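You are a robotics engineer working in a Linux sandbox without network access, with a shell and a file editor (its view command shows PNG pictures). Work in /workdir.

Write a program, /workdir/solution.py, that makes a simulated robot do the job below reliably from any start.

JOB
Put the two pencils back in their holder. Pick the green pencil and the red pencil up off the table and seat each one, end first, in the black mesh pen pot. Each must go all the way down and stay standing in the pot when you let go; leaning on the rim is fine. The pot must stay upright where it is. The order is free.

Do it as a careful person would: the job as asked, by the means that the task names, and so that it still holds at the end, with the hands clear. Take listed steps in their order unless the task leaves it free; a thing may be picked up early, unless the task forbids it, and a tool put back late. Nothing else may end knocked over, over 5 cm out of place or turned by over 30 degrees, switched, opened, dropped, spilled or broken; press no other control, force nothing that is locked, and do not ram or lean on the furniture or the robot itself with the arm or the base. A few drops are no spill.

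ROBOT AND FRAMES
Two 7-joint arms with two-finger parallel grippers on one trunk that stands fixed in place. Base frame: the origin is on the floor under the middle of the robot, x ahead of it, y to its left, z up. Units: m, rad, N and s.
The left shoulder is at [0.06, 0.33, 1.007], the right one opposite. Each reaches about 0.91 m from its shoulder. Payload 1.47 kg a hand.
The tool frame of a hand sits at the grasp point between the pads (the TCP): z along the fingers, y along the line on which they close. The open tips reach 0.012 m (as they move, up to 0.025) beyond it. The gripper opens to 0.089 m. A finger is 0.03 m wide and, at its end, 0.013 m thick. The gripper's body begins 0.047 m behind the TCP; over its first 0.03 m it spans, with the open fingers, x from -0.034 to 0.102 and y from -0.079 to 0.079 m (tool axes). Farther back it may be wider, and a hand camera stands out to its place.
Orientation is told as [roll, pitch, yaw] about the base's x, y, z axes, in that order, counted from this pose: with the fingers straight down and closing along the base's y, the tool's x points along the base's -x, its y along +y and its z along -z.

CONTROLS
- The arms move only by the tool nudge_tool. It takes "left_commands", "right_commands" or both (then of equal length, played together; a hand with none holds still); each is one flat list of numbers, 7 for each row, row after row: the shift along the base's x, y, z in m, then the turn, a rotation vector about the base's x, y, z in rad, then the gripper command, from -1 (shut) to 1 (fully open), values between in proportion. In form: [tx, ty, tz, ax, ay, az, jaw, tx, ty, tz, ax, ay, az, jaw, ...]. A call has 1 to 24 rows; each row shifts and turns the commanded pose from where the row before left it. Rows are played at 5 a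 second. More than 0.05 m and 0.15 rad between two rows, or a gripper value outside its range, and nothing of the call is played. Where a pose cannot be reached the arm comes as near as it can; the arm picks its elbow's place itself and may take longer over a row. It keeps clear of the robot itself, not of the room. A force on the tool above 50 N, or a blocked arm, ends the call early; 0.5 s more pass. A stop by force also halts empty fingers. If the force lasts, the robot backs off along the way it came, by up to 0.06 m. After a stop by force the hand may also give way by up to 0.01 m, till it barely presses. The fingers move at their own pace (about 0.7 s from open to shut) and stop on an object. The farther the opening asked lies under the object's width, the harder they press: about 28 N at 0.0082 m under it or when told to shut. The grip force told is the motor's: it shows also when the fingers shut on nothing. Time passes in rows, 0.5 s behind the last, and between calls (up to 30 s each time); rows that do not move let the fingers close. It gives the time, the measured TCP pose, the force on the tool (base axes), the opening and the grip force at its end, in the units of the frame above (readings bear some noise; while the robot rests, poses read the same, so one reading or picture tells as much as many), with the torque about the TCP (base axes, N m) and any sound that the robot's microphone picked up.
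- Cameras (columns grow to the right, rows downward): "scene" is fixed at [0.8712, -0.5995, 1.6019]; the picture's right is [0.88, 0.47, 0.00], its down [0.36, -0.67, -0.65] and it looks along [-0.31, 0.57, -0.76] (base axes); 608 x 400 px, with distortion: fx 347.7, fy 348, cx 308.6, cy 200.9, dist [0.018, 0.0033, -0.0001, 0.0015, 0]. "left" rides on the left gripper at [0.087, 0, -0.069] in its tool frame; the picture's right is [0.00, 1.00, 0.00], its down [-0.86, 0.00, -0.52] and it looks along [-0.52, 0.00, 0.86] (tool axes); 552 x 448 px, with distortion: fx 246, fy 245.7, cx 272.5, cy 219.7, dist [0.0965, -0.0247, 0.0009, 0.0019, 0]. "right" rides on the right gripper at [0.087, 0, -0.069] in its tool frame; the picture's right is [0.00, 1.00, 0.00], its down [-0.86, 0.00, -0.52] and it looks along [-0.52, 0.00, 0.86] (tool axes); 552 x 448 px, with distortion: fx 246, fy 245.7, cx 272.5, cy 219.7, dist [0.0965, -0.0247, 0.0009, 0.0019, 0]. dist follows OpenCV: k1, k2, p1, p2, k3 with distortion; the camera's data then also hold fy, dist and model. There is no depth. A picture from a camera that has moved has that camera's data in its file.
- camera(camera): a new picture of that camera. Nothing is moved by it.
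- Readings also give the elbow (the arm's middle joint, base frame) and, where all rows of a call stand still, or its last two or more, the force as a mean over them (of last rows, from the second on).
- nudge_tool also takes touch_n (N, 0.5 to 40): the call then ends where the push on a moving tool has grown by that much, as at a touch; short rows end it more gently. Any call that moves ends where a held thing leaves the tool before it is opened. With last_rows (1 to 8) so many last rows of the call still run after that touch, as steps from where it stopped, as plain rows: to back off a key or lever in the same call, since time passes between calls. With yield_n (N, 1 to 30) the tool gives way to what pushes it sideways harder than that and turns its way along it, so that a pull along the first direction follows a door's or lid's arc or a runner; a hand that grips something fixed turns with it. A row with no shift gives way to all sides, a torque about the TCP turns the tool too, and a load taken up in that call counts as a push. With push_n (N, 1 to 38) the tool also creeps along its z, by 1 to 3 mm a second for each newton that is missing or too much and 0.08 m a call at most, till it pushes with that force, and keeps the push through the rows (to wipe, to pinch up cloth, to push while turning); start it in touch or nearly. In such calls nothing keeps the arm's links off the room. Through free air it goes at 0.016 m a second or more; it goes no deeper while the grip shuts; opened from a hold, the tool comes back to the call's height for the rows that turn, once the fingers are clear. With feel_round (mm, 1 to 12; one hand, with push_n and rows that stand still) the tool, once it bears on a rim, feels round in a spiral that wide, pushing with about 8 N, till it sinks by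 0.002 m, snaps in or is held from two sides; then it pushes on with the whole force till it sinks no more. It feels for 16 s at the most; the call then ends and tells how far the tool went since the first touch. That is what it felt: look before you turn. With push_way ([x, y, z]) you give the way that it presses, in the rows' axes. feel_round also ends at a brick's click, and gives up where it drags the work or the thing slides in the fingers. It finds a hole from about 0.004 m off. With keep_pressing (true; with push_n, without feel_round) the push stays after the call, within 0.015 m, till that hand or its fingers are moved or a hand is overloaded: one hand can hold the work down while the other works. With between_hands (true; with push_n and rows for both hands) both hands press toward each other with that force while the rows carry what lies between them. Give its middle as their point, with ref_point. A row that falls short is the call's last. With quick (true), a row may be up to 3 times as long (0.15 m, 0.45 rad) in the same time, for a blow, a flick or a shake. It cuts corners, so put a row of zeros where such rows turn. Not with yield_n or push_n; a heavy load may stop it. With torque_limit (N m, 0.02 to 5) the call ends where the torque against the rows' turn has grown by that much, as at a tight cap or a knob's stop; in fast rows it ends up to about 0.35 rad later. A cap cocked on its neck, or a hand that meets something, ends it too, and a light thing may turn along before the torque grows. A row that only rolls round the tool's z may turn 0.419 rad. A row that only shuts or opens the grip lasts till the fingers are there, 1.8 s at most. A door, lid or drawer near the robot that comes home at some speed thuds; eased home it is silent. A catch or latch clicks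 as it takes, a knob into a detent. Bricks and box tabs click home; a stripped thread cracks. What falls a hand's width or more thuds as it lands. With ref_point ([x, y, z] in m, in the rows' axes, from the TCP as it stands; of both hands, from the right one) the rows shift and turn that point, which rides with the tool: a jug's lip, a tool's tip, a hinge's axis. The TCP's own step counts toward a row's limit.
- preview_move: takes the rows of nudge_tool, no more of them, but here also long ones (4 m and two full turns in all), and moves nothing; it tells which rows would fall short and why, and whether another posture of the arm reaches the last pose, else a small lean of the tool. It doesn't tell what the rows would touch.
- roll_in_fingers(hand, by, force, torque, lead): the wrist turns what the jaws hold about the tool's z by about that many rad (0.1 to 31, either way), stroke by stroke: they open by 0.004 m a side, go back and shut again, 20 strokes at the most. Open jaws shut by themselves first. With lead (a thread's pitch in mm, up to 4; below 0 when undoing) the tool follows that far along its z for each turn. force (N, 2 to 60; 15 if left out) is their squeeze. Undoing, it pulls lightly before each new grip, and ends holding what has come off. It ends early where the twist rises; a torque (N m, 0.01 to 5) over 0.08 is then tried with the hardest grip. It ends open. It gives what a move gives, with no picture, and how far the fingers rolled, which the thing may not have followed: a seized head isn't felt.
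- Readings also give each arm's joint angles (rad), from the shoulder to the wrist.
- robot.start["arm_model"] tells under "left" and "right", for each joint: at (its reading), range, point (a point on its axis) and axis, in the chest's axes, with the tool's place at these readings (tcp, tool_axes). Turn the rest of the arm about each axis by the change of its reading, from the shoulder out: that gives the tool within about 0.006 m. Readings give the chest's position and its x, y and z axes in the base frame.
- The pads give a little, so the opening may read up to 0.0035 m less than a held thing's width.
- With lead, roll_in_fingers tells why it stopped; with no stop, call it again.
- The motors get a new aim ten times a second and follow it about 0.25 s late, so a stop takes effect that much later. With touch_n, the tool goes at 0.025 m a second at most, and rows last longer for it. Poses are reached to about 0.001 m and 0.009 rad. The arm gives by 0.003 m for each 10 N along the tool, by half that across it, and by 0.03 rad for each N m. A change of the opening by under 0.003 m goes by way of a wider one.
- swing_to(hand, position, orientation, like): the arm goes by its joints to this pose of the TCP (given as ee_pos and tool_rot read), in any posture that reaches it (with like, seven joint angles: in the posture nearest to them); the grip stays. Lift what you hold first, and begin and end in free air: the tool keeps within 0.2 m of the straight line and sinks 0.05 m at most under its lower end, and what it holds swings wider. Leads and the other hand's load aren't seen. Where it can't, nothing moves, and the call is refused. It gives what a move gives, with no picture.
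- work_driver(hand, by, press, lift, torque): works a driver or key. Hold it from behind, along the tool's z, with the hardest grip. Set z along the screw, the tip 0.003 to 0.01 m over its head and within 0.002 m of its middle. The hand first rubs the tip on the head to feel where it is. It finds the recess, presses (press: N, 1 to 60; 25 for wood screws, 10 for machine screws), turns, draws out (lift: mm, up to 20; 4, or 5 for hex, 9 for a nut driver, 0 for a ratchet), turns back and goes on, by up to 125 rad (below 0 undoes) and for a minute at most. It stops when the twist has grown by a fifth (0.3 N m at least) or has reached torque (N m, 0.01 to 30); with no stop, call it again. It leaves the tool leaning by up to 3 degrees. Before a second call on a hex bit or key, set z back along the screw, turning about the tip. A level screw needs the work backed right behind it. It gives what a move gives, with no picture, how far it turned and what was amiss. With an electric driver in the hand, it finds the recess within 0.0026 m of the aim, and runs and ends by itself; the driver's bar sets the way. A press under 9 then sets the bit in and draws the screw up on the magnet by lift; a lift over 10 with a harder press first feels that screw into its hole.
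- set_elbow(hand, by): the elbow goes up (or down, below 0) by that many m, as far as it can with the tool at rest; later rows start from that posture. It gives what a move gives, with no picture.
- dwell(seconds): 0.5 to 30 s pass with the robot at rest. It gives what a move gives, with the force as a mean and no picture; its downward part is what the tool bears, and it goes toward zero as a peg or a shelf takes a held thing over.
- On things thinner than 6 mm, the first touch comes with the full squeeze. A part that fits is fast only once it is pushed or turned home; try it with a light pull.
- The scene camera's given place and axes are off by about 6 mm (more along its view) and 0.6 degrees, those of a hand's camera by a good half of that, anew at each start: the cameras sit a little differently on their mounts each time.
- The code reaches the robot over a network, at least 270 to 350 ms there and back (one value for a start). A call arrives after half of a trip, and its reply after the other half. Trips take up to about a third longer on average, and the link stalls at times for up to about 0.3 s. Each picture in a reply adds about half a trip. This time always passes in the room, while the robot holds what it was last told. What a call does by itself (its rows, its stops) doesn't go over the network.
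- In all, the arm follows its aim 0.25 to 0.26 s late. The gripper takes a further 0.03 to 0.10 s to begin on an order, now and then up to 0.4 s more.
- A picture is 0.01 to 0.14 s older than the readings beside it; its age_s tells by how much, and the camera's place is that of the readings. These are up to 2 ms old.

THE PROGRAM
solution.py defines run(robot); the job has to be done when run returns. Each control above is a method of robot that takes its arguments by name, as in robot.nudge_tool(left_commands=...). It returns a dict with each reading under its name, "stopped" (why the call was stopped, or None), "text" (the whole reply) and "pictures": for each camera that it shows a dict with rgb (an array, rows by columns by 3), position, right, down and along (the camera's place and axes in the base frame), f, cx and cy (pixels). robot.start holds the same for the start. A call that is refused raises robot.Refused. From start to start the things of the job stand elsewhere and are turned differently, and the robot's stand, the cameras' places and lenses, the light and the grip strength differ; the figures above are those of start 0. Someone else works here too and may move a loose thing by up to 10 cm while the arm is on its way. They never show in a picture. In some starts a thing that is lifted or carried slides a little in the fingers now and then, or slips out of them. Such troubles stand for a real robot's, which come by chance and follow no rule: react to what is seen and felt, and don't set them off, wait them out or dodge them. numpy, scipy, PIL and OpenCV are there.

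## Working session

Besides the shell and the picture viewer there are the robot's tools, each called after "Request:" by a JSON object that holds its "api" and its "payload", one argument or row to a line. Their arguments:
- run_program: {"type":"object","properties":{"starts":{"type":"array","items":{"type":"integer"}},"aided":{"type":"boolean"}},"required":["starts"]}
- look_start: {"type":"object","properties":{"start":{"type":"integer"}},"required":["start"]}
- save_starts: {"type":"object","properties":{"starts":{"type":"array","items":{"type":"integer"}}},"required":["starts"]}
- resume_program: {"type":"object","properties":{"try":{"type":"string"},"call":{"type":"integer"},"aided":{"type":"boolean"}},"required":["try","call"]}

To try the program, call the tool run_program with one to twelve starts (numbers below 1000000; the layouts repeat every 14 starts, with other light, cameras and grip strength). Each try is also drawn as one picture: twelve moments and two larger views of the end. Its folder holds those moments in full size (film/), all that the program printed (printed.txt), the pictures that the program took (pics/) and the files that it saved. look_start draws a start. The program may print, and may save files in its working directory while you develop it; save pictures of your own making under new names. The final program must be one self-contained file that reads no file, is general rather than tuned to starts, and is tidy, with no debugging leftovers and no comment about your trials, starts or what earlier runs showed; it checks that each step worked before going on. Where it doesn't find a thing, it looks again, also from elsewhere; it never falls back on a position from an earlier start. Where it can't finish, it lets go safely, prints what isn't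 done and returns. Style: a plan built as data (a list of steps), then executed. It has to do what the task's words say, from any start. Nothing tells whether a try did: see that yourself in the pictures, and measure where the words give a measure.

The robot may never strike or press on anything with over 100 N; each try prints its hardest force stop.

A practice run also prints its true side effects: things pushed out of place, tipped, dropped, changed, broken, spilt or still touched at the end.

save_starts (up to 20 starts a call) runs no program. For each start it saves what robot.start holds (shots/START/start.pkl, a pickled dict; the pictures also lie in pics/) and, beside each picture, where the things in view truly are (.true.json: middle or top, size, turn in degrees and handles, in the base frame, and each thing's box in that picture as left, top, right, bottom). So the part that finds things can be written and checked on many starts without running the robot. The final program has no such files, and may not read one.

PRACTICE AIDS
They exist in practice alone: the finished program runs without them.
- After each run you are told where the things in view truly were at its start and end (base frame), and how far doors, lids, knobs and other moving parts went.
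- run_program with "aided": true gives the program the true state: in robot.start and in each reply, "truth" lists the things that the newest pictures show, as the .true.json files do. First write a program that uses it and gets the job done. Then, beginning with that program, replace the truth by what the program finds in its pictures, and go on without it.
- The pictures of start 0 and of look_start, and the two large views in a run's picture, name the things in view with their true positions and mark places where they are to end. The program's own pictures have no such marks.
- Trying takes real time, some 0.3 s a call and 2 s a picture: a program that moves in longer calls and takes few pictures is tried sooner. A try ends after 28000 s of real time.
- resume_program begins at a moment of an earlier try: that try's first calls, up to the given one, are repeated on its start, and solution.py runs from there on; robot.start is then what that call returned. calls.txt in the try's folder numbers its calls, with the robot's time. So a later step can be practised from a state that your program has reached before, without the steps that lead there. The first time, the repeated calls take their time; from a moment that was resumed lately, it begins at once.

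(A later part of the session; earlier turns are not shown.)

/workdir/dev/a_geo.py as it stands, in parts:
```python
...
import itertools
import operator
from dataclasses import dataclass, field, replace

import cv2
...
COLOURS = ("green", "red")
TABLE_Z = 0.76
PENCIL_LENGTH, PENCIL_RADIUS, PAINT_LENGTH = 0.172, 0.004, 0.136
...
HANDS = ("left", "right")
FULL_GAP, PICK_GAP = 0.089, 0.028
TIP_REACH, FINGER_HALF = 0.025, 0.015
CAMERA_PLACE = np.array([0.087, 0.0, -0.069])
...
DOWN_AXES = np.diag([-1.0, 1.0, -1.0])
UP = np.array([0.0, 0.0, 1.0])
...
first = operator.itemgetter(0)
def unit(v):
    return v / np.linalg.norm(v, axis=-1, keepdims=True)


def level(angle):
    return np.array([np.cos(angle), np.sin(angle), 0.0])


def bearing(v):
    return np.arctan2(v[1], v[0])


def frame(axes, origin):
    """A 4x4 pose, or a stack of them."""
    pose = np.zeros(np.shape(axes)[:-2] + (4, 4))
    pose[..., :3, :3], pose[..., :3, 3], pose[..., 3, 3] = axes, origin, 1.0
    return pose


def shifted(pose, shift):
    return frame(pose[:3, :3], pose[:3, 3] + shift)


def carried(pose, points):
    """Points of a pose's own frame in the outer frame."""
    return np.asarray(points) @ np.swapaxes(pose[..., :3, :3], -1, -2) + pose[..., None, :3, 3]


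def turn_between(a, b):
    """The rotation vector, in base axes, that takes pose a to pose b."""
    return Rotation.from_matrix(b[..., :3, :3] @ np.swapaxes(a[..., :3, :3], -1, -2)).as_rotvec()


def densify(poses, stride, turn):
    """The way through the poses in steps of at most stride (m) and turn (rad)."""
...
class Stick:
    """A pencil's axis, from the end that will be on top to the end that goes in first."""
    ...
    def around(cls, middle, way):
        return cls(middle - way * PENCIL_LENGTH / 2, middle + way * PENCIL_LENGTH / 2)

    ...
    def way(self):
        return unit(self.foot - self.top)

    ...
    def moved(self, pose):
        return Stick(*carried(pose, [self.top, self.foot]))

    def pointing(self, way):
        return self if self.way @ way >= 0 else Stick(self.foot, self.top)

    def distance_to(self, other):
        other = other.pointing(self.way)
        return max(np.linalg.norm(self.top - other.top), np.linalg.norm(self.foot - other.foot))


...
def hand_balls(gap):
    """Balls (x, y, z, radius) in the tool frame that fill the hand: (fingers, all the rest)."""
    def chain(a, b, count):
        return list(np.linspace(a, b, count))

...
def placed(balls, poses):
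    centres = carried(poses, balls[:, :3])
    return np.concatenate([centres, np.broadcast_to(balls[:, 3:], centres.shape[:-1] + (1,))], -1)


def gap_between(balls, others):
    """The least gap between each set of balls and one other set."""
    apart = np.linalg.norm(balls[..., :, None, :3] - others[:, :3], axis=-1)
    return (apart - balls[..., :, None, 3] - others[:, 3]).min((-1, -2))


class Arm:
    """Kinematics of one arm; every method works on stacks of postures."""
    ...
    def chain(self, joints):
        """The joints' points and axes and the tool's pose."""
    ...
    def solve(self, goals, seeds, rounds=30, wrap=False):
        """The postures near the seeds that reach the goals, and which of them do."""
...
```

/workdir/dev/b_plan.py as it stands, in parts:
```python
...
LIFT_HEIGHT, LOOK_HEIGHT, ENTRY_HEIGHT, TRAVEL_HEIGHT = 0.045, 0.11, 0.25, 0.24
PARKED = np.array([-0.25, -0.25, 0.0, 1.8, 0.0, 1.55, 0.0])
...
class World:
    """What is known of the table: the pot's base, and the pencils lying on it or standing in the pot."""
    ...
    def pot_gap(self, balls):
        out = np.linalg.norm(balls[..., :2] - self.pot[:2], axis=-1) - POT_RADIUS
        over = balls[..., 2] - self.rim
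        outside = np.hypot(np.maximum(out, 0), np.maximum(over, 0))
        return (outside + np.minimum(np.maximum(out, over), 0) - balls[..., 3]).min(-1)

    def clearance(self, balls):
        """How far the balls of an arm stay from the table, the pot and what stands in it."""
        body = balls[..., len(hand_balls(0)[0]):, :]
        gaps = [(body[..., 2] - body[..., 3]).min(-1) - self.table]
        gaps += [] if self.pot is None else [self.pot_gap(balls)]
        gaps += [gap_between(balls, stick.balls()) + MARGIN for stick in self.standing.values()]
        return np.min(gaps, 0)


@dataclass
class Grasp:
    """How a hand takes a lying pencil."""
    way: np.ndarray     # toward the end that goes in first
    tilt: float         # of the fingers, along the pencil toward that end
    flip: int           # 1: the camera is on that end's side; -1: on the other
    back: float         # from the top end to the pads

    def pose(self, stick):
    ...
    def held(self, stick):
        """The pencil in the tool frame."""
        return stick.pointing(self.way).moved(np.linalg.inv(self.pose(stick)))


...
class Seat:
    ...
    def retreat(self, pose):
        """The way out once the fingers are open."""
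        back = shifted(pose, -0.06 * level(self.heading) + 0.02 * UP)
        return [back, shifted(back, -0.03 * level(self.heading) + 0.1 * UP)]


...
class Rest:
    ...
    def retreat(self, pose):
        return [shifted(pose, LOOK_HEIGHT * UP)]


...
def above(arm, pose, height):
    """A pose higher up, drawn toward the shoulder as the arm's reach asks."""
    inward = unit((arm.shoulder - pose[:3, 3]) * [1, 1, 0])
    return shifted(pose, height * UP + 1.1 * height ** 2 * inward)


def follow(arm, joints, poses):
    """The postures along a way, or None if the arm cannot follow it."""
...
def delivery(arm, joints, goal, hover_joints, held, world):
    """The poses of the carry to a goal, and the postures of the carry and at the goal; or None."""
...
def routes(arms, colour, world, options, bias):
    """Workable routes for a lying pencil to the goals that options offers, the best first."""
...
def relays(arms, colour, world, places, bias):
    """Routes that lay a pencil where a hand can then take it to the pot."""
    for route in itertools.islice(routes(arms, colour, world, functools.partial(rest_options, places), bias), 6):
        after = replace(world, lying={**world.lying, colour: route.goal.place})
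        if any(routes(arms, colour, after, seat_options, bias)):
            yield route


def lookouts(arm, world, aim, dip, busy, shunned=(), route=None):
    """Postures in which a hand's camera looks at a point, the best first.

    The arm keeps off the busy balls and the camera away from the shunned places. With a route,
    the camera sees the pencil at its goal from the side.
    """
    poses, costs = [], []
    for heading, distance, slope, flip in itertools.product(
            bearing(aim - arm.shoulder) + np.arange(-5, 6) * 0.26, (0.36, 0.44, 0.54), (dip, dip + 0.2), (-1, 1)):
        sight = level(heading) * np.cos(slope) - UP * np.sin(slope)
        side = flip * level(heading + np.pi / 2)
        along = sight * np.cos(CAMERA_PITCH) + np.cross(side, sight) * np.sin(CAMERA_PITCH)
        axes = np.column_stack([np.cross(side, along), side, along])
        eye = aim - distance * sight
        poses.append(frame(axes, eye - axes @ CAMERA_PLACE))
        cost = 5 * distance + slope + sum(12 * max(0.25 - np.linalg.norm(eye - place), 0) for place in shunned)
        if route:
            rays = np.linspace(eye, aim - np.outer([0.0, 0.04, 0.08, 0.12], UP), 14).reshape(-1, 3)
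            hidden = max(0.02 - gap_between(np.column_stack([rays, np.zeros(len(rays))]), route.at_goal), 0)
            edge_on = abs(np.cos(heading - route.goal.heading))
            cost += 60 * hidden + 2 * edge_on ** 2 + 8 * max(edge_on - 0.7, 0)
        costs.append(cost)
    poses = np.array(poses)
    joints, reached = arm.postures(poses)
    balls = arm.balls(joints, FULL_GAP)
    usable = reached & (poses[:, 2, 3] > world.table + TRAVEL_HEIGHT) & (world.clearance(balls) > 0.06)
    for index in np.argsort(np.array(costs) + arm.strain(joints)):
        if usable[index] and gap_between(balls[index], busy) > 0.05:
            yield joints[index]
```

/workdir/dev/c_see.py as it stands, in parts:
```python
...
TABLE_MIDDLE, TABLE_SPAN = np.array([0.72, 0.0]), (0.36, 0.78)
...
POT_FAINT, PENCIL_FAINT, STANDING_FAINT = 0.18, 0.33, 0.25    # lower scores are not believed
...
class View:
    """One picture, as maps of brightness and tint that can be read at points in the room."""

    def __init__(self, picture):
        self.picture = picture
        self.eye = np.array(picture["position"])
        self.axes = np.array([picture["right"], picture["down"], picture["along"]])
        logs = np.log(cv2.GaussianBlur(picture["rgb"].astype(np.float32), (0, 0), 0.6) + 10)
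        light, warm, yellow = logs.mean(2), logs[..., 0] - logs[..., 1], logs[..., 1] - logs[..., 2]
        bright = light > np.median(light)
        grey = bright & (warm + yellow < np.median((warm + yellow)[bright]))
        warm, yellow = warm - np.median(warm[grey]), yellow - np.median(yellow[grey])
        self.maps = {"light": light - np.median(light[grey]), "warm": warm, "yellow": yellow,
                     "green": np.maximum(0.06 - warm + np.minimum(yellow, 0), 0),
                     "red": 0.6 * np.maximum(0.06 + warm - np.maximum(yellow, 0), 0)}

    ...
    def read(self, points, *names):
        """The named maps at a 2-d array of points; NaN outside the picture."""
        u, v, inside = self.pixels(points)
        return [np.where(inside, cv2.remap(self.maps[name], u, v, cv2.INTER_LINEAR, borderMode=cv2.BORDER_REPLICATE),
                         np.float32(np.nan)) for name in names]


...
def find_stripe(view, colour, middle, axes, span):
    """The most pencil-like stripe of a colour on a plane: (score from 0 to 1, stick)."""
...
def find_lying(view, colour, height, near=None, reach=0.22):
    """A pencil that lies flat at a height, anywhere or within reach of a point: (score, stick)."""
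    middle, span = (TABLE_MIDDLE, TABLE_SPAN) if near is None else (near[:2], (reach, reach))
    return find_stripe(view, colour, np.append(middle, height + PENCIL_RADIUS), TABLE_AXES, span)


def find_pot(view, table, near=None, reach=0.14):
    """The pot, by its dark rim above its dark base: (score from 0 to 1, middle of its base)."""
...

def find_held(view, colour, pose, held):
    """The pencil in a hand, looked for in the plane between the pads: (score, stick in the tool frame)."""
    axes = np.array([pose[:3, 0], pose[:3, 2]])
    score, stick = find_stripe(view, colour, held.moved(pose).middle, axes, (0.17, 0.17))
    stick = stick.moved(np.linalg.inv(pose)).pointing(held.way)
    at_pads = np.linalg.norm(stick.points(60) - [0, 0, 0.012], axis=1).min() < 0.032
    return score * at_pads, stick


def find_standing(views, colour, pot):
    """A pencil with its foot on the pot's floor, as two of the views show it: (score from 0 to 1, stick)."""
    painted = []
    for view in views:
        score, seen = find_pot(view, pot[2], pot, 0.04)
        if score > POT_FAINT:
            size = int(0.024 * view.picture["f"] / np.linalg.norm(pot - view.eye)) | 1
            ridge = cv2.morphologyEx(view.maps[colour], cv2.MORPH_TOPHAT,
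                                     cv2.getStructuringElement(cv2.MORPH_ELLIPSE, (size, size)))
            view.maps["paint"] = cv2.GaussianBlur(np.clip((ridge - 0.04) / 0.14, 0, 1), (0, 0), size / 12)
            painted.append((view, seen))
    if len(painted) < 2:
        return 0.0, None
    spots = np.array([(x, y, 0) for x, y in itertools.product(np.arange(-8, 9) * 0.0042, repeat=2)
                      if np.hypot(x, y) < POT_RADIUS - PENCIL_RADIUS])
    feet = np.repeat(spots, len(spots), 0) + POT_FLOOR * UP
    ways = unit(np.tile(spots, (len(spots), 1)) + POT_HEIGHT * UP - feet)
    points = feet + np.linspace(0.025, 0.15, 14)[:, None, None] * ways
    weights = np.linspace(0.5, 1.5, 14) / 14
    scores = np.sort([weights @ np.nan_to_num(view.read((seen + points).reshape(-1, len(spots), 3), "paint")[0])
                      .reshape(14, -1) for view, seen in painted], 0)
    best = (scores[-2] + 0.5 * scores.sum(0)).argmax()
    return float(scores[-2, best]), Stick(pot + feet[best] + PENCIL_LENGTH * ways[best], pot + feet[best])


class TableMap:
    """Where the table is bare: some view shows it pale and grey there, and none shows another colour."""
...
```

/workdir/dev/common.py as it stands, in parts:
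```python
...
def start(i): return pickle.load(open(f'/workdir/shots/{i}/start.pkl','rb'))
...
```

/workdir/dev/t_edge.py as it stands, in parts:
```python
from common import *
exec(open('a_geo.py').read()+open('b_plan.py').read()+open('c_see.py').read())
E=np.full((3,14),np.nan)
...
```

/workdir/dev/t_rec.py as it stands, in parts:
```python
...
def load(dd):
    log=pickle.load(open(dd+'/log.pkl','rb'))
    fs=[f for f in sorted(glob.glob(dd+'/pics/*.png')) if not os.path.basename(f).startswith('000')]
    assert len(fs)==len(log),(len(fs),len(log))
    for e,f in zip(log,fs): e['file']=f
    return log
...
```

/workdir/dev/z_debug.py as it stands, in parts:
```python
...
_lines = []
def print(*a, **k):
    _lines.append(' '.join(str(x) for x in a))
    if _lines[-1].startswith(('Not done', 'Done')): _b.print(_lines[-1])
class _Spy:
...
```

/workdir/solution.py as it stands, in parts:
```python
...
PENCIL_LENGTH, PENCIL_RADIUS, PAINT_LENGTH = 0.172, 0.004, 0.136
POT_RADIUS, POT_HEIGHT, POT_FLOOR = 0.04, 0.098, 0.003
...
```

```bash
cd /workdir/dev; cat >> c_see.py <<'E'


def agreed(finds, apart):
    """Of finds given as (view, score, thing), those that agree on the best supported one, the surest first."""
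    def weight(find):
        view, score, _ = find
        return score / max(np.linalg.norm(view.eye - np.append(TABLE_MIDDLE, TABLE_Z)), 0.6) ** 2

    groups = [[other for other in finds if apart(other[2], find[2]) < 0.05] for find in finds]
    return sorted(max(groups, key=lambda group: sum(map(weight, group)), default=[]), key=weight, reverse=True)
E
cat > d_body.py <<'E'


# ---------------------------------------------------------------- moving

class Setback(Exception):
    """A step did not work."""


def other_hand(hand):
    return HANDS[1 - HANDS.index(hand)]


class Body:
    """The robot's controls in terms of poses, with its newest readings."""

    def __init__(self, robot):
        self.robot, self.now = robot, robot.start
        self.arms = {hand: Arm(robot.start, hand) for hand in HANDS}
        self.asked_gap = dict.fromkeys(HANDS, FULL_GAP)

    def pose(self, hand):
        axes = Rotation.from_euler("xyz", self.now[f"{hand}_tool_rot"]).as_matrix() @ DOWN_AXES
        return frame(axes, self.now[f"{hand}_ee_pos"])

    def joints(self, hand):
        return np.array(self.now[f"{hand}_joint angles"])

    def gap(self, hand):
        return self.now[f"{hand}_finger_gap"]

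    def holds(self, hand):
        return self.asked_gap[hand] == 0 and PENCIL_RADIUS < self.gap(hand) < 2.5 * PENCIL_RADIUS

    def balls(self, hand):
        return self.arms[hand].balls(self.joints(hand)[None], FULL_GAP)[0]

    def look(self, camera):
        return View(camera, self.robot.camera(camera=camera)["pictures"][camera])

    def is_at(self, hand, pose, slack):
        here = self.pose(hand)
        return (np.linalg.norm(here[:3, 3] - pose[:3, 3]) < slack
                and np.linalg.norm(turn_between(here, pose)) < 8 * slack)

    def rows(self, hand, way):
        jaw = np.full(len(way) - 1, 2 * self.asked_gap[hand] / FULL_GAP - 1)
        return np.column_stack([np.diff(way[:, :3, 3], axis=0), turn_between(way[:-1], way[1:]), jaw])

    def play(self, hand, poses, stride, **options):
        """Goes through the poses; returns why the hand was stopped, or None."""
        rows = self.rows(hand, densify([self.pose(hand), *poses], stride, 0.14))
        for part in np.array_split(rows, (len(rows) + 23) // 24):
            self.now = self.robot.nudge_tool(**{f"{hand}_commands": part.ravel().tolist()}, **options)
            if self.now["stopped"]:
                return self.now["stopped"]
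        return None

    def move(self, hand, poses, stride=0.03):
        """Goes through the poses in free air."""
        stopped = self.play(hand, poses, stride)
        if stopped or not self.is_at(hand, poses[-1], 0.008):
            raise Setback(f"the {hand} hand did not get where it was sent ({stopped or 'out of reach'})")

    def feel(self, hand, pose, stride, push):
        """Goes slowly toward a pose; returns whether it was stopped on the way."""
        return bool(self.play(hand, [pose], stride, touch_n=push))

    def grip(self, hand, gap):
        if gap != self.asked_gap[hand]:
            self.asked_gap[hand] = gap
            for _ in range(3):
                if not self.play(hand, [self.pose(hand)] * 3, 1.0) and self.gap(hand) > gap - 0.005:
                    return
            raise Setback(f"the {hand} fingers did not move as asked")

    def can_follow(self, hand, poses):
        """Asks the robot whether its arm would follow the poses from where it is."""
        picks = np.unique(np.linspace(0, len(poses) - 1, 24).round().astype(int))
        rows = self.rows(hand, np.array([self.pose(hand), *np.array(poses)[picks]]))
        reply = self.robot.preview_move(**{f"{hand}_commands": rows.ravel().tolist()})
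        return "fall short" not in reply["text"]

    def swing(self, hand, joints, world):
        """Goes to a posture by the joints, if that way is free; returns whether the arm is there."""
        arm = self.arms[hand]
        if np.abs(joints - self.joints(hand)).max() < 0.05:
            return True
        balls = arm.balls(np.linspace(self.joints(hand), joints, 30), FULL_GAP)
        gaps = np.minimum(world.clearance(balls), gap_between(balls, self.balls(other_hand(hand))))
        if gaps.min() < min(0.02, gaps[0] - 0.002):
            return False
        pose = arm.chain(joints[None])[2][0]
        angles = Rotation.from_matrix(pose[:3, :3] @ DOWN_AXES).as_euler("xyz")
        try:
            self.now = self.robot.swing_to(hand=hand, position=pose[:3, 3].tolist(),
                                           orientation=angles.tolist(), like=joints.tolist())
        except self.robot.Refused:
            return False
        return not self.now["stopped"] and self.is_at(hand, pose, 0.015)
E
python - <<'E'
s=open('c_see.py').read()
s=s.replace('''    def __init__(self, picture):
        self.picture = picture
''','''    def __init__(self, camera, picture):
        self.camera, self.picture = camera, picture
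''')
open('c_see.py','w').write(s)
E
cat > e_job.py <<'E'


# ---------------------------------------------------------------- the job

MOST_SETBACKS = 14
SEARCH_AIMS = ((0.72, 0.25), (0.85, 0.08), (0.65, 0.45))    # for the left hand; mirrored for the right


class Job:
    """The state of the work, the steps that a plan is made of, and what they need."""

    def __init__(self, robot):
        self.body, self.world = Body(robot), World()
        self.fresh_views = [View(*entry) for entry in robot.start["pictures"].items()]
        self.table_map = TableMap(self.fresh_views, self.world.table)
        self.pot_sightings = {}
        self.failed_grasps = []
        self.route = self.held = self.picked_from = None

    @property
    def hand(self):
        return self.route.hand

    @property
    def arm(self):
        return self.body.arms[self.hand]

    # ---- getting about

    def go(self, poses, stride=0.03):
        """Moves the working hand through free air, if the model shows the way to be free."""
        trail = follow(self.arm, self.body.joints(self.hand), densify([self.body.pose(self.hand), *poses], 0.03, 0.2))
        if trail is None:
            raise Setback("the way is out of reach")
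        gaps = self.world.clearance(self.arm.balls(trail, self.body.asked_gap[self.hand]))
        if gaps.min() < min(0.002, gaps[0] - 0.002):
            raise Setback("the way is not free")
        self.body.move(self.hand, poses, stride)

    def rise(self, hand):
        """Takes an empty hand up to where it may swing, and opens it wide."""
        for _ in range(2):
            pose = self.body.pose(hand)
            height = self.world.table + TRAVEL_HEIGHT - pose[2, 3]
            if height > 0.01:
                self.body.play(hand, [above(self.body.arms[hand], pose, share * (height + 0.02))
                                      for share in (0.3, 0.6, 1.0)], 0.025)
        self.body.grip(hand, FULL_GAP)

    def travel(self, hand, joints):
        """Swings an empty hand to a posture, straight or by the parked one; returns whether it got there."""
        self.rise(hand)
        return (self.body.swing(hand, joints, self.world)
                or self.body.swing(hand, PARKED, self.world) and self.body.swing(hand, joints, self.world))

    def park(self):
        """Draws both hands back; returns whether they got there."""
        waiting = [hand for hand in HANDS if not self.travel(hand, PARKED)]
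        return all(self.travel(hand, PARKED) for hand in waiting)

    def post(self, hand, aim, dip, shunned=(), route=None):
        """Sends a hand to where its camera looks at a point; returns whether it got there."""
        busy = self.body.balls(other_hand(hand))
        busy = np.vstack([busy, route.swept]) if route else busy
        postures = lookouts(self.body.arms[hand], self.world, aim, dip, busy, shunned, route)
        return any(self.travel(hand, joints) for joints in itertools.islice(postures, 3))

    def post_watcher(self, shunned=()):
        return self.post(other_hand(self.hand), self.world.pot + 0.13 * UP, 0.45, shunned, self.route)

    # ---- looking

    def note_pot(self, camera, place):
        """Takes the pot to be at the mean of the cameras' newest sightings that agree with this one."""
        self.pot_sightings = {name: old for name, old in self.pot_sightings.items()
                              if name != "scene" and np.linalg.norm(old - place) < 0.016} | {camera: place}
        before, self.world.pot = self.world.pot, np.mean(list(self.pot_sightings.values()), 0)
        self.world.standing = {colour: stick.moved(frame(np.eye(3), self.world.pot - before))
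                               for colour, stick in self.world.standing.items()}

    def sight_pot(self, view):
        score, place = find_pot(view, self.world.table, self.world.pot)
        if score > POT_FAINT:
            self.note_pot(view.camera, place)
        return score > POT_FAINT

    def watch_pot(self):
        """Finds the pot with the idle hand's camera, from another side if need be; returns that view."""
        shunned = []
        for _ in range(3):
            view = self.body.look(other_hand(self.hand))
            if self.sight_pot(view):
                return view
            shunned.append(view.eye)
            self.post_watcher(shunned)
        raise Setback("the pot is not in sight")

    def sight_pencil(self, colour):
        """Finds the lying pencil with the working hand's camera; returns how far off it was, or None."""
        view = self.body.look(self.hand)
        self.sight_pot(self.body.look(other_hand(self.hand)))
        before = self.world.lying[colour]
        score, stick = find_lying(view, colour, self.world.table, before.middle)
        if score < PENCIL_FAINT:
            return None
        self.world.lying[colour] = stick
        return stick.distance_to(before)

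    def vantages(self):
        """Batches of views of the table, each from other places than those before."""
        if self.fresh_views:
            views, self.fresh_views = self.fresh_views, None
            yield views
        eyes, scene = [], ["scene"]
        for aim in (None, SEARCH_AIMS[0], None, *SEARCH_AIMS[1:]):
            if aim is None and self.world.pot is None:
                continue
            for hand, side in zip(HANDS, (1, -1)):
                if aim is None:
                    self.post(hand, self.world.pot + 0.08 * UP, 0.55, eyes)
                else:
                    self.post(hand, np.array([aim[0], side * aim[1], self.world.table]), 0.9, eyes)
                eyes.append(carried(self.body.pose(hand), [CAMERA_PLACE])[0])
            yield [self.body.look(camera) for camera in (*HANDS, *scene)]
            scene = []

    def survey(self):
        """Finds the pot and the pencils, each in two views that agree; looks on until it has them all."""
        world, views, pots, stripes = self.world, [], [], {colour: [] for colour in COLOURS}
        for batch in self.vantages():
            views += batch
            pots += [find for find in ((view, *find_pot(view, world.table)) for view in batch) if find[1] > POT_FAINT]
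            sightings = agreed(pots, lambda a, b: np.linalg.norm(a - b))
            for view, _, place in reversed(sightings[:2]):
                self.note_pot(view.camera, place)
            world.lying, world.standing = {}, {}
            for colour in COLOURS:
                finds = ((view, *find_lying(view, colour, world.table)) for view in batch)
                stripes[colour] += [find for find in finds if find[1] > PENCIL_FAINT]
                lying = agreed(stripes[colour], Stick.distance_to)
                score, stick = find_standing(views, colour, world.pot) if sightings else (0, None)
                if len(lying) > 1 and lying[1][1] > score:
                    world.lying[colour] = lying[0][2]
                elif score > STANDING_FAINT:
                    world.standing[colour] = stick
            if len(sightings) > 1 and len(world.lying) + len(world.standing) == len(COLOURS):
                return
        if not sightings:
            raise Setback("the pot is not to be found")

    # ---- choosing

    def bias(self, hand, grasp):
        """A cost on grasps like those that have failed."""
        return sum(0.5 for old_hand, old in self.failed_grasps if
                   (old_hand, old.tilt, old.flip) == (hand, grasp.tilt, grasp.flip) and old.way @ grasp.way > 0.9)

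    def free_places(self, colour):
        shoulder = min((arm.shoulder for arm in self.body.arms.values()),
                       key=lambda point: np.linalg.norm(point - self.world.pot))
        return self.table_map.free_places(self.world, colour, shoulder)

    def seat_route(self, colour):
        return next(routes(self.body.arms, colour, self.world, seat_options, self.bias), None)

    def relay_route(self, colour):
        return next(relays(self.body.arms, colour, self.world, self.free_places(colour), self.bias), None)

    def deliver(self, options, bias):
        """Carries the held pencil to the hover of the best goal that the arm can get to from here."""
        body, joints = self.body, self.body.joints(self.hand)
        idle = body.balls(other_hand(self.hand))
        ranked = sorted(((cost + bias(goal) + 0.12 * np.abs(hover - joints).sum(), goal, hover)
                         for cost, goal, hover in options(self.arm, self.held, self.world)), key=first)
        for _, goal, hover in ranked[:40]:
            trip = delivery(self.arm, joints, goal, hover, self.held, self.world)
            if (trip and gap_between(self.arm.balls(np.vstack(trip[1:]), PICK_GAP), idle).min() > 0
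                    and body.can_follow(self.hand, trip[0][1:])):
                self.route.goal = goal
                body.move(self.hand, trip[0][1:])
                return self.check_hold()
        raise Setback("there is no way to the goal with this hold")

    def check_hold(self):
        if not self.body.holds(self.hand):
            raise Setback("the pencil is not in the fingers")

    # ---- the steps

    def choose_seat(self, colour):
        self.begin(colour in self.world.lying and self.seat_route(colour))

    def choose_relay(self, colour):
        self.begin(colour in self.world.lying and self.relay_route(colour))

    def begin(self, route):
        """Brings the working hand high over the pencil, and the other to where it watches the pot."""
        if not route:
            raise Setback("there is no route for the pencil")
        self.route = route
        for _ in range(2):
            if self.post_watcher() and self.travel(self.hand, route.entry):
                return
            self.park()
        raise Setback("the hands could not take up their places")

    def approach(self, colour):
        """Comes down astride the pencil, looking on the way and following it if it has moved."""
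        body, hand, grasp, lying = self.body, self.hand, self.route.grasp, self.world.lying
        for _ in range(5):
            self.go([above(self.arm, grasp.pose(lying[colour]), LOOK_HEIGHT)])
            body.grip(hand, FULL_GAP)
            off = self.sight_pencil(colour)
            if off is None:
                raise Setback("the pencil is not where it was seen")
            if off > 0.03:
                continue
            body.grip(hand, PICK_GAP)
            pose = grasp.pose(lying[colour])
            self.check_route(colour)
            self.go([above(self.arm, pose, 0.05)])
            if body.feel(hand, shifted(pose, 0.014 * UP), 0.005, 4):
                raise Setback("something is under the fingers")
            off = self.sight_pencil(colour)
            if off is not None and off < 0.015:
                return self.check_route(colour)
            self.go([above(self.arm, body.pose(hand), LOOK_HEIGHT - 0.014)])
        raise Setback("the pencil could not be placed between the fingers")

    def check_route(self, colour):
        """Makes sure that the chosen grasp still works where the things are now."""
        stick, grasp = self.world.lying[colour], self.route.grasp
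        joints, reached = self.arm.solve(grasp.pose(stick)[None], self.body.joints(self.hand)[None])
        if not reached[0] or self.world.clearance(self.arm.balls(joints, PICK_GAP))[0] < 0.002:
            raise Setback("the chosen grasp no longer fits")

    def take(self, colour):
        """Feels for the table, shuts the fingers on the pencil and lifts it."""
        body, hand, stick = self.body, self.hand, self.world.lying[colour]
        pose = self.route.grasp.pose(stick)
        body.move(hand, [shifted(pose, 0.013 * UP)])
        if not body.feel(hand, shifted(pose, -0.01 * UP), 0.0015, 3):
            raise Setback("the fingers felt no table")
        self.held, self.picked_from = self.route.grasp.held(stick), stick.pointing(self.route.grasp.way)
        body.grip(hand, 0)
        self.check_hold()
        del self.world.lying[colour]
        body.move(hand, [above(self.arm, body.pose(hand), LIFT_HEIGHT)], 0.015)
        self.check_hold()

    def carry(self, colour, tried=()):
        """Brings the pencil upright over the pot, to another side of it than those tried."""
        planned = self.route.goal
        self.watch_pot()
        self.deliver(seat_options, lambda seat: abs(seat.heading - planned.heading) + 2 * tried.count(seat.aside))

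    def aim(self, colour, tried=()):
        """Looks at the pot and at how the pencil sits in the fingers, until the one is over the other."""
        for _ in range(4):
            pose, view = self.body.pose(self.hand), self.watch_pot()
            score, seen = find_held(view, colour, pose, self.held)
            if score > PENCIL_FAINT and seen.distance_to(self.held) > 0.008:
                self.held = seen
            hover = self.route.goal.hover(self.held, self.world)
            if self.body.is_at(self.hand, hover, 0.012):
                return self.body.move(self.hand, [hover])
            self.carry(colour, tried)
        raise Setback("the pencil could not be brought over the pot")

    def lower(self, colour):
        """Lowers the pencil until it stands on the pot's floor.

        A touch at another depth than the floor's is believed only if it comes again at another spot.
        """
        body, hand, tried, touches = self.body, self.hand, [], []
        for _ in range(4):
            seated, top, pot = self.route.goal.pose(self.held, self.world), body.pose(hand), self.world.pot
            touched = False
            for height, stride, push in ((0.06, 0.003, 3), (0.012, 0.003, 3), (-0.02, 0.0015, 2)):
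                touched = body.feel(hand, shifted(seated, height * UP), stride, push)
                self.check_hold()
                self.watch_pot()
                in_place = np.linalg.norm(self.world.pot - pot) < 0.016
                if touched or not in_place:
                    break
            height = body.pose(hand)[2, 3] - seated[2, 3]
            if touched and in_place and height < 0.045:
                if abs(height) < 0.007 or any(abs(height - earlier) < 0.003 for earlier in touches):
                    return
                touches.append(height)
            if in_place:
                tried.append(self.route.goal.aside)
            body.move(hand, [top], 0.015)
            self.carry(colour, tried)
            self.aim(colour, tried)
        raise Setback("the pencil did not go down to the pot's floor")

    def lay_down(self, colour):
        """Lays the held pencil on a free part of the table, best at the place planned or where it lay."""
        wanted = self.route.goal.place if isinstance(self.route.goal, Rest) else self.picked_from
        places = [(cost + 3, stick) for cost, stick in self.free_places(colour)] + [(0, wanted)]
        self.deliver(functools.partial(rest_options, places), lambda rest: 0)
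        pose = self.route.goal.pose(self.held, self.world)
        if not (self.body.feel(self.hand, shifted(pose, 0.012 * UP), 0.004, 3)
                or self.body.feel(self.hand, shifted(pose, -0.01 * UP), 0.0015, 3)):
            raise Setback("the fingers felt no table")

    def release(self, colour):
        """Opens the fingers and draws the hand away."""
        self.body.grip(self.hand, PICK_GAP)
        self.body.play(self.hand, self.route.goal.retreat(self.body.pose(self.hand)), 0.02)
        self.rise(self.hand)

    def confirm_lying(self, colour):
        self.survey()
        if colour not in self.world.lying:
            raise Setback("the pencil is not seen on the table")

    def confirm_standing(self, colour):
        self.world.standing[colour] = self.held.moved(self.route.goal.pose(self.held, self.world))
        self.survey()
        if colour not in self.world.standing:
            raise Setback("the pencil is not seen standing in the pot")

    # ---- setbacks

    def recover(self, colour):
        """Puts down what is held and takes the working hand up and out of the way."""
        if not self.route:
            return
        body, hand = self.body, self.hand
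        self.failed_grasps.append((hand, self.route.grasp))
        body.play(hand, [body.pose(hand)], 1.0)
        over_pot = self.world.pot_gap(placed(hand_balls(PICK_GAP)[0], shifted(body.pose(hand), -0.2 * UP))) < 0
        if body.holds(hand):
            try:
                if over_pot:
                    height = self.world.skyline + 0.035 - self.held.moved(body.pose(hand)).foot[2]
                    body.move(hand, [shifted(body.pose(hand), max(height, 0) * UP)], 0.015)
                self.lay_down(colour)
            except Setback:
                if body.holds(hand):
                    body.feel(hand, shifted(body.pose(hand), (self.world.table - body.pose(hand)[2, 3]) * UP), 0.003, 3)
        body.grip(hand, max(PICK_GAP, body.asked_gap[hand]))
        self.rise(hand)
        self.route = None


@dataclass
class Step:
    action: Callable
    colour: str


RELAY = (Job.choose_relay, Job.approach, Job.take, Job.lay_down, Job.release, Job.confirm_lying)
SEAT = (Job.choose_seat, Job.approach, Job.take, Job.carry, Job.aim, Job.lower, Job.release, Job.confirm_standing)


def make_plan(job):
    """The steps for the pencils that lie within reach, the one nearest to the pot first."""
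    world, plan = job.world, []
    for colour in sorted(world.lying, key=lambda name: world.pot_gap(world.lying[name].balls())):
        actions = SEAT if job.seat_route(colour) else RELAY + SEAT if job.relay_route(colour) else ()
        plan += [Step(action, colour) for action in actions]
    return plan


def run(robot):
    job, step = Job(robot), None
    for _ in range(MOST_SETBACKS):
        try:
            if step:
                job.recover(step.colour)
            job.survey()
            plan = make_plan(job)
            for step in plan:
                print(f"{step.colour} pencil: {step.action.__name__}")
                step.action(job, step.colour)
            if not plan or len(job.world.standing) == len(COLOURS):
                break
        except (Setback, robot.Refused) as trouble:
            print(f"Setback: {trouble}")
    else:
        if step:
            job.recover(step.colour)
    undone = [f"the {colour} pencil is not in the pot" for colour in COLOURS if colour not in job.world.standing]
    if not job.park():
        undone.append("the hands are not drawn back")
    print("Not done: " + "; ".join(undone) if undone else "Done: both pencils stand in the pot.")
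E
python - <<'E'
s=open('a_geo.py').read()
s=s.replace("import operator\n","import operator\nfrom collections.abc import Callable\n")
open('a_geo.py','w').write(s)
s=open('c_see.py').read()
old=s[s.index('def find_held'):s.index('def find_standing')]
new='''def find_held(view, colour, pose, held):
    """How a held pencil has turned between the pads: (score, stick in the tool frame)."""
    axes = np.array([pose[:3, 0], pose[:3, 2]])
    score, seen = find_stripe(view, colour, held.moved(pose).middle, axes, (0.17, 0.17))
    seen = seen.moved(np.linalg.inv(pose)).pointing(held.way)
    pads = (TIP_REACH - PENCIL_RADIUS) * UP
    gripped = seen.top + seen.way * ((pads - seen.top) @ seen.way)
    middle = gripped + seen.way * ((held.middle - pads) @ held.way)
    return score * (np.linalg.norm(gripped - pads) < 0.025), Stick.around(middle, seen.way)


'''
s=s.replace(old,new)
open('c_see.py','w').write(s)
E
cat > build.sh <<'E'
#!/bin/sh
cd /workdir/dev
if [ "$1" = final ]; then cat a_geo.py b_plan.py c_see.py d_body.py e_job.py > ../solution.py
else cat a_geo.py b_plan.py c_see.py d_body.py e_job.py z_debug.py > ../solution.py; fi
python -m pyflakes ../solution.py 2>/dev/null || python -c "import ast;ast.parse(open('/workdir/solution.py').read())"
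E
chmod +x build.sh; ./build.sh
cat > t_plan.py <<'E'
from common import *
exec(''.join(open(f).read() for f in ('a_geo.py','b_plan.py','c_see.py','d_body.py','e_job.py')))
import time,sys
def world_of(i):
    T=json.load(open(f'/workdir/shots/{i%14}/pics/000_scene.true.json'))['things']
    P=[o for o in T if o['name']=='pencil']; pot=[o for o in T if o['name']=='pen pot'][0]
    w=World(pot=np.array(pot['centre'][:2]+[0.76]))
    for c,o in zip(('green','red'),P): w.lying[c]=Stick.around(np.array(o['centre']),level(np.radians(o['yaw'])))
    return w
class R:
    def __init__(s,i): s.start=start(i)
def stand(w,c,heading):
    a=level(heading); foot=w.pot-0.025*a+0.003*UP; rim=w.pot+0.034*a+0.098*UP
    w.standing[c]=Stick(foot+0.172*unit(rim-foot),foot); w.lying.pop(c,None)
def show(r): return f'{r.hand} tilt {r.grasp.tilt} flip {r.grasp.flip} back {r.grasp.back} '+(f'head {r.goal.heading:.2f} {r.goal.lean} {r.goal.aside}' if isinstance(r.goal,Seat) else f'rest {r.goal.place.middle[:2].round(2)} {r.goal.heading:.1f}')
if __name__=='__main__':
  for i in map(int,sys.argv[1:]) if len(sys.argv)>1 else range(14):
    job=Job(R(i)); w=job.world=world_of(i)
    for c in sorted(w.lying,key=lambda n:w.pot_gap(w.lying[n].balls())):
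        t=time.time(); r=job.seat_route(c)
        if r is None:
            r=job.relay_route(c)
            if r is None: print(i,c,'NONE'); continue
            print(i,c,'RELAY',show(r),'%.1fs'%(time.time()-t)); w.lying[c]=r.goal.place; r=job.seat_route(c)
        o=other_hand(r.hand); lo=next(lookouts(job.body.arms[o],w,w.pot+0.13*UP,0.45,r.swept,(),r),None)
        print(i,c,show(r),'%.1fs'%(time.time()-t),None if lo is None else job.body.arms[o].chain(lo[None])[2][0,:3,3].round(2))
        stand(w,c,r.goal.heading)
E
python t_plan.py
```

```text
0 green left tilt 0.0 flip -1 back 0.04 head -0.41 0.25 0.0 1.6s [ 0.64 -0.15  1.04]
0 red right tilt 0.2 flip -1 back 0.04 head -0.33 0.2 0.016 2.4s [0.66 0.27 1.04]
1 green left tilt 0.0 flip -1 back 0.04 head -0.22 0.25 0.0 2.5s [ 0.68 -0.03  1.04]
1 red right tilt 0.0 flip -1 back 0.04 head -0.20 0.1 -0.016 4.0s [0.69 0.4  1.04]
2 green left tilt 0.5 flip 1 back 0.04 head -1.35 0.25 0.0 0.5s [ 0.47 -0.03  1.04]
2 red right tilt 0.35 flip -1 back 0.04 head 1.40 0.1 -0.016 1.9s [0.47 0.06 1.04]
3 red right tilt 0.0 flip 1 back 0.04 head 0.33 0.25 0.0 0.5s [ 0.71 -0.05  1.04]
3 green RELAY left tilt 0.35 flip -1 back 0.04 rest [ 0.68 -0.12] -1.6 8.7s
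3 green right tilt 0.0 flip -1 back 0.04 head 0.11 0.1 0.016 12.8s [0.75 0.07 1.  ]
4 green left tilt 0.0 flip -1 back 0.04 head -0.53 0.25 0.0 2.3s [ 0.52 -0.19  1.04]
4 red right tilt 0.0 flip -1 back 0.04 head -0.36 0.2 0.016 2.6s [0.63 0.21 1.04]
5 green left tilt 0.35 flip -1 back 0.027 head -1.43 0.25 0.0 1.5s [ 0.47 -0.08  1.04]
5 red left tilt 0.0 flip -1 back 0.04 head -1.43 0.2 -0.016 5.1s [ 0.46 -0.23  1.07]
6 red right tilt 0.0 flip -1 back 0.04 head 0.21 0.25 0.0 1.7s [0.72 0.03 1.04]
6 green left tilt 0.2 flip -1 back 0.04 head -0.14 0.1 0.016 2.9s [ 0.72 -0.47  1.  ]
7 red right tilt 0.2 flip -1 back 0.027 head 0.39 0.25 0.0 1.6s [0.58 0.11 1.04]
7 green left tilt 0.65 flip 1 back 0.027 head 0.30 0.2 0.016 2.0s [ 0.65 -0.29  1.04]
8 green left tilt 0.0 flip -1 back 0.04 head -0.27 0.25 0.0 2.4s [ 0.73 -0.08  1.04]
8 red right tilt 0.0 flip -1 back 0.04 head -0.09 0.2 -0.016 3.8s [0.73 0.34 1.04]
9 green left tilt 0.0 flip -1 back 0.04 head -0.51 0.25 0.0 4.9s [ 0.61 -0.22  1.04]
9 red right tilt 0.0 flip -1 back 0.04 head -0.41 0.2 0.016 3.0s [0.68 0.2  1.04]
10 red right tilt 0.0 flip -1 back 0.04 head 0.21 0.25 0.0 1.6s [0.76 0.03 1.04]
10 green RELAY left tilt 0.2 flip 1 back 0.04 rest [ 0.69 -0.06] -1.6 9.6s
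10 green right tilt 0.0 flip -1 back 0.04 head 0.21 0.1 0.016 14.2s [0.79 0.15 1.  ]
11 red left tilt 0.0 flip -1 back 0.04 head -0.65 0.25 0.0 3.4s [ 0.58 -0.33  1.04]
11 green left tilt 0.0 flip 1 back 0.04 head -0.87 0.1 -0.016 4.1s [ 0.54 -0.3   1.04]
12 green left tilt 0.0 flip -1 back 0.04 head -0.43 0.25 0.0 1.7s [ 0.69 -0.19  1.04]
12 red right tilt 0.0 flip 1 back 0.04 head -0.43 0.2 0.016 2.9s [0.74 0.22 1.04]
13 red right tilt 0.0 flip -1 back 0.04 head 0.16 0.25 0.0 1.8s [ 0.67 -0.02  1.04]
13 green left tilt 0.0 flip -1 back 0.04 head -0.02 0.1 0.016 2.6s [ 0.67 -0.42  1.04]
```

```bash
cd /workdir/dev; python - <<'E'
s=open('b_plan.py').read()
s=s.replace('''        return np.min(gaps, 0)


@dataclass
class Grasp''','''        return np.min(gaps, 0)

    def berth(self, balls):
        """The clearance if pencils stood in the pot in every way."""
        if self.pot is None:
            return self.clearance(balls)
        return np.minimum(self.clearance(balls), self.pot_gap(balls - [0, 0, PENCIL_LENGTH - POT_HEIGHT, -0.02]))


@dataclass
class Grasp''')
s=s.replace("& (world.clearance(balls) > 0.06)","& (world.berth(balls) > 0.04)")
open('b_plan.py','w').write(s)
s=open('d_body.py').read()
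s=s.replace("np.minimum(world.clearance(balls),","np.minimum(world.berth(balls),")
open('d_body.py','w').write(s)
s=open('z_debug.py').read()
s=s.replace("if _lines[-1].startswith(('Not done', 'Done')): _b.print(_lines[-1])","if _lines[-1].startswith(('Not done', 'Done', 'Setback')): _b.print(_lines[-1][:130])")
s=s.replace("def run(robot):","""def _wrap(name, fmt):
    f = globals()[name]
    def g(*a, **k):
        r = f(*a, **k); print('      ' + name, fmt(a, r)); return r
    globals()[name] = g
_wrap('find_lying', lambda a, r: f'{a[0].camera} {a[1]} {r[0]:.2f} {r[1].middle[:2]} {np.degrees(bearing(r[1].way)):.0f}')
_wrap('find_pot', lambda a, r: f'{a[0].camera} {r[0]:.2f} {r[1][:2]}')
_wrap('find_held', lambda a, r: f'{r[0]:.2f} off {r[1].distance_to(a[3]):.4f} mid {r[1].middle} prior {a[3].middle}')
_wrap('find_standing', lambda a, r: f'{a[1]} {r[0]:.2f} {None if r[1] is None else r[1].middle}')
_begin = Job.begin
def _b2(self, route):
    if route: print('      route', route.hand, route.grasp, route.goal)
    return _begin(self, route)
Job.begin = _b2
def run(robot):""")
open('z_debug.py','w').write(s)
E
./build.sh
```

```text
(no output)
```

Request:
{"api": "run_program", "payload": {
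  "starts": [2,3,5,7],
  "aided": true
}}

```text
start 2: the program ran to its end; ended at 396 s after 167 calls; force stops 0; side effects: none; picture: runs/006_start2/film.png
truly, at the start (base frame, m): pencil middle [0.869, 0.117, 0.764], turned 16.0 degrees; pen pot middle [0.676, 0.02, 0.809], turned 20.0 degrees; pencil middle [0.827, -0.281, 0.764], turned -46.0 degrees
truly, at the end (base frame, m): pencil middle [0.931, 0.042, 0.764], turned 13.0 degrees; pen pot middle [0.676, 0.02, 0.809], turned 20.0 degrees; pencil middle [0.691, 0.026, 0.835], turned 23.0 degrees
truly, parts that move: corner rounder lever turns from 0 (shut) to 16 (open) degrees: -0 at the start, -0 to -0 on the way, -0 at the end; corner rounder punch slides from 0 (shut) to 7 (open) mm: -0 at the start, -0 to -0 on the way, -0 at the end; punch pliers handle turns from 0 (shut) to 19 (open) degrees: -0 at the start, -0 to -0 on the way, -0 at the end; closure flap turns from 0 (shut) to 178 (open) degrees: 163 at the start, 163 to 163 on the way, 163 at the end; finished flipbook cover turns from 0 (shut) to 160 (open) degrees: -0 at the start, -0 to -0 on the way, -0 at the end; finished flipbook flap turns from -8 (shut) to 150 (open) degrees: -0 at the start, -0 to -0 on the way, -0 at the end; white flipbook page turns from 0 (shut) to 125 (open) degrees: -0 at the start, -0 to -0 on the way, -0 at the end
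Setback: the way is out of reach
Setback: the right hand did not get where it was sent (stopped in row 4 (right hand): the held thing left the tool; the commanded 
Setback: the pencil is not in the fingers
Setback: the right hand did not get where it was sent (stopped in row 11 (right hand): the held thing left the tool; the commanded
Setback: the chosen grasp no longer fits
Setback: the right hand did not get where it was sent (stopped in row 11 (right hand): the held thing left the tool; the commanded
Setback: the pencil is not in the fingers
Not done: the green pencil is not in the pot

start 3: the program ran to its end; ended at 320 s after 131 calls; force stops 0; side effects: none; picture: runs/006_start3/film.png
truly, at the start (base frame, m): pencil middle [0.687, 0.066, 0.764], turned -54.0 degrees; pen pot middle [0.784, -0.25, 0.809], turned 135.0 degrees; pencil middle [0.765, -0.416, 0.764], turned 94.0 degrees
truly, at the end (base frame, m): pencil middle [0.802, -0.248, 0.836], turned -144.0 degrees; pen pot middle [0.784, -0.25, 0.809], turned 135.0 degrees; pencil middle [0.795, -0.237, 0.836], turned 42.0 degrees
truly, parts that move: punch pliers handle turns from 0 (shut) to 19 (open) degrees: -0 at the start, -0 to -0 on the way, -0 at the end; closure flap turns from 0 (shut) to 178 (open) degrees: 163 at the start, 163 to 163 on the way, 163 at the end; black flipbook cover turns from 0 (shut) to 178 (open) degrees: -0 at the start, -0 to -0 on the way, -0 at the end; finished flipbook cover turns from 0 (shut) to 160 (open) degrees: -0 at the start, -0 to -0 on the way, -0 at the end; finished flipbook flap turns from -8 (shut) to 150 (open) degrees: -0 at the start, -0 to -0 on the way, -0 at the end; corner rounder lever turns from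 0 (shut) to 16 (open) degrees: -0 at the start, -0 to -0 on the way, -0 at the end
Setback: the way is out of reach
Done: both pencils stand in the pot.

start 5: the program ran to its end; ended at 236 s after 98 calls; force stops 0; side effects: none; picture: runs/006_start5/film.png
truly, at the start (base frame, m): pencil middle [0.711, 0.044, 0.764], turned -178.0 degrees; pen pot middle [0.681, -0.048, 0.809], turned -154.0 degrees; pencil middle [0.58, -0.066, 0.764], turned -87.0 degrees
truly, at the end (base frame, m): pencil middle [0.683, -0.032, 0.836], turned 81.0 degrees; pen pot middle [0.681, -0.048, 0.809], turned -154.0 degrees; pencil middle [0.671, -0.028, 0.839], turned 70.0 degrees
truly, parts that move: corner rounder lever turns from 0 (shut) to 16 (open) degrees: -0 at the start, -0 to -0 on the way, -0 at the end; corner rounder punch slides from 0 (shut) to 7 (open) mm: -0 at the start, -0 to -0 on the way, -0 at the end; finished flipbook cover turns from 0 (shut) to 160 (open) degrees: -0 at the start, -0 to -0 on the way, -0 at the end; brown flipbook page turns from 0 (shut) to 125 (open) degrees: -0 at the start, -0 to -0 on the way, -0 at the end; finished flipbook flap turns from -8 (shut) to 150 (open) degrees: -0 at the start, -0 to -0 on the way, -0 at the end
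Setback: the chosen grasp no longer fits
Done: both pencils stand in the pot.

start 7: the program ran to its end; ended at 262 s after 112 calls; force stops 0; side effects: none; picture: runs/006_start7/film.png
truly, at the start (base frame, m): pencil middle [0.828, 0.205, 0.764], turned 54.0 degrees; pen pot middle [0.677, -0.076, 0.809], turned 87.0 degrees; pencil middle [0.816, -0.319, 0.764], turned 133.0 degrees
truly, at the end (base frame, m): pencil middle [0.692, -0.075, 0.835], turned 178.0 degrees; pen pot middle [0.677, -0.076, 0.809], turned 87.0 degrees; pencil middle [0.667, -0.09, 0.836], turned -146.0 degrees
truly, parts that move: punch pliers handle turns from 0 (shut) to 19 (open) degrees: -0 at the start, -0 to -0 on the way, -0 at the end; finished flipbook cover turns from 0 (shut) to 160 (open) degrees: -0 at the start, -0 to -0 on the way, -0 at the end; finished flipbook flap turns from -8 (shut) to 150 (open) degrees: -0 at the start, -0 to -0 on the way, -0 at the end; white flipbook page turns from 0 (shut) to 125 (open) degrees: -0 at the start, -0 to -0 on the way, -0 at the end; closure flap turns from 0 (shut) to 178 (open) degrees: 163 at the start, 163 to 163 on the way, 163 at the end; corner rounder lever turns from 0 (shut) to 16 (open) degrees: -0 at the start, -0 to -0 on the way, -0 at the end; corner rounder punch slides from 0 (shut) to 7 (open) mm: -0 at the start, -0 to -0 on the way, -0 at the end
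Setback: the right hand did not get where it was sent (stopped in row 8 (right hand): the held thing left the tool; the commanded 
Setback: the right hand did not get where it was sent (stopped in row 9 (right hand): the held thing left the tool; the commanded 
Done: both pencils stand in the pot.
```

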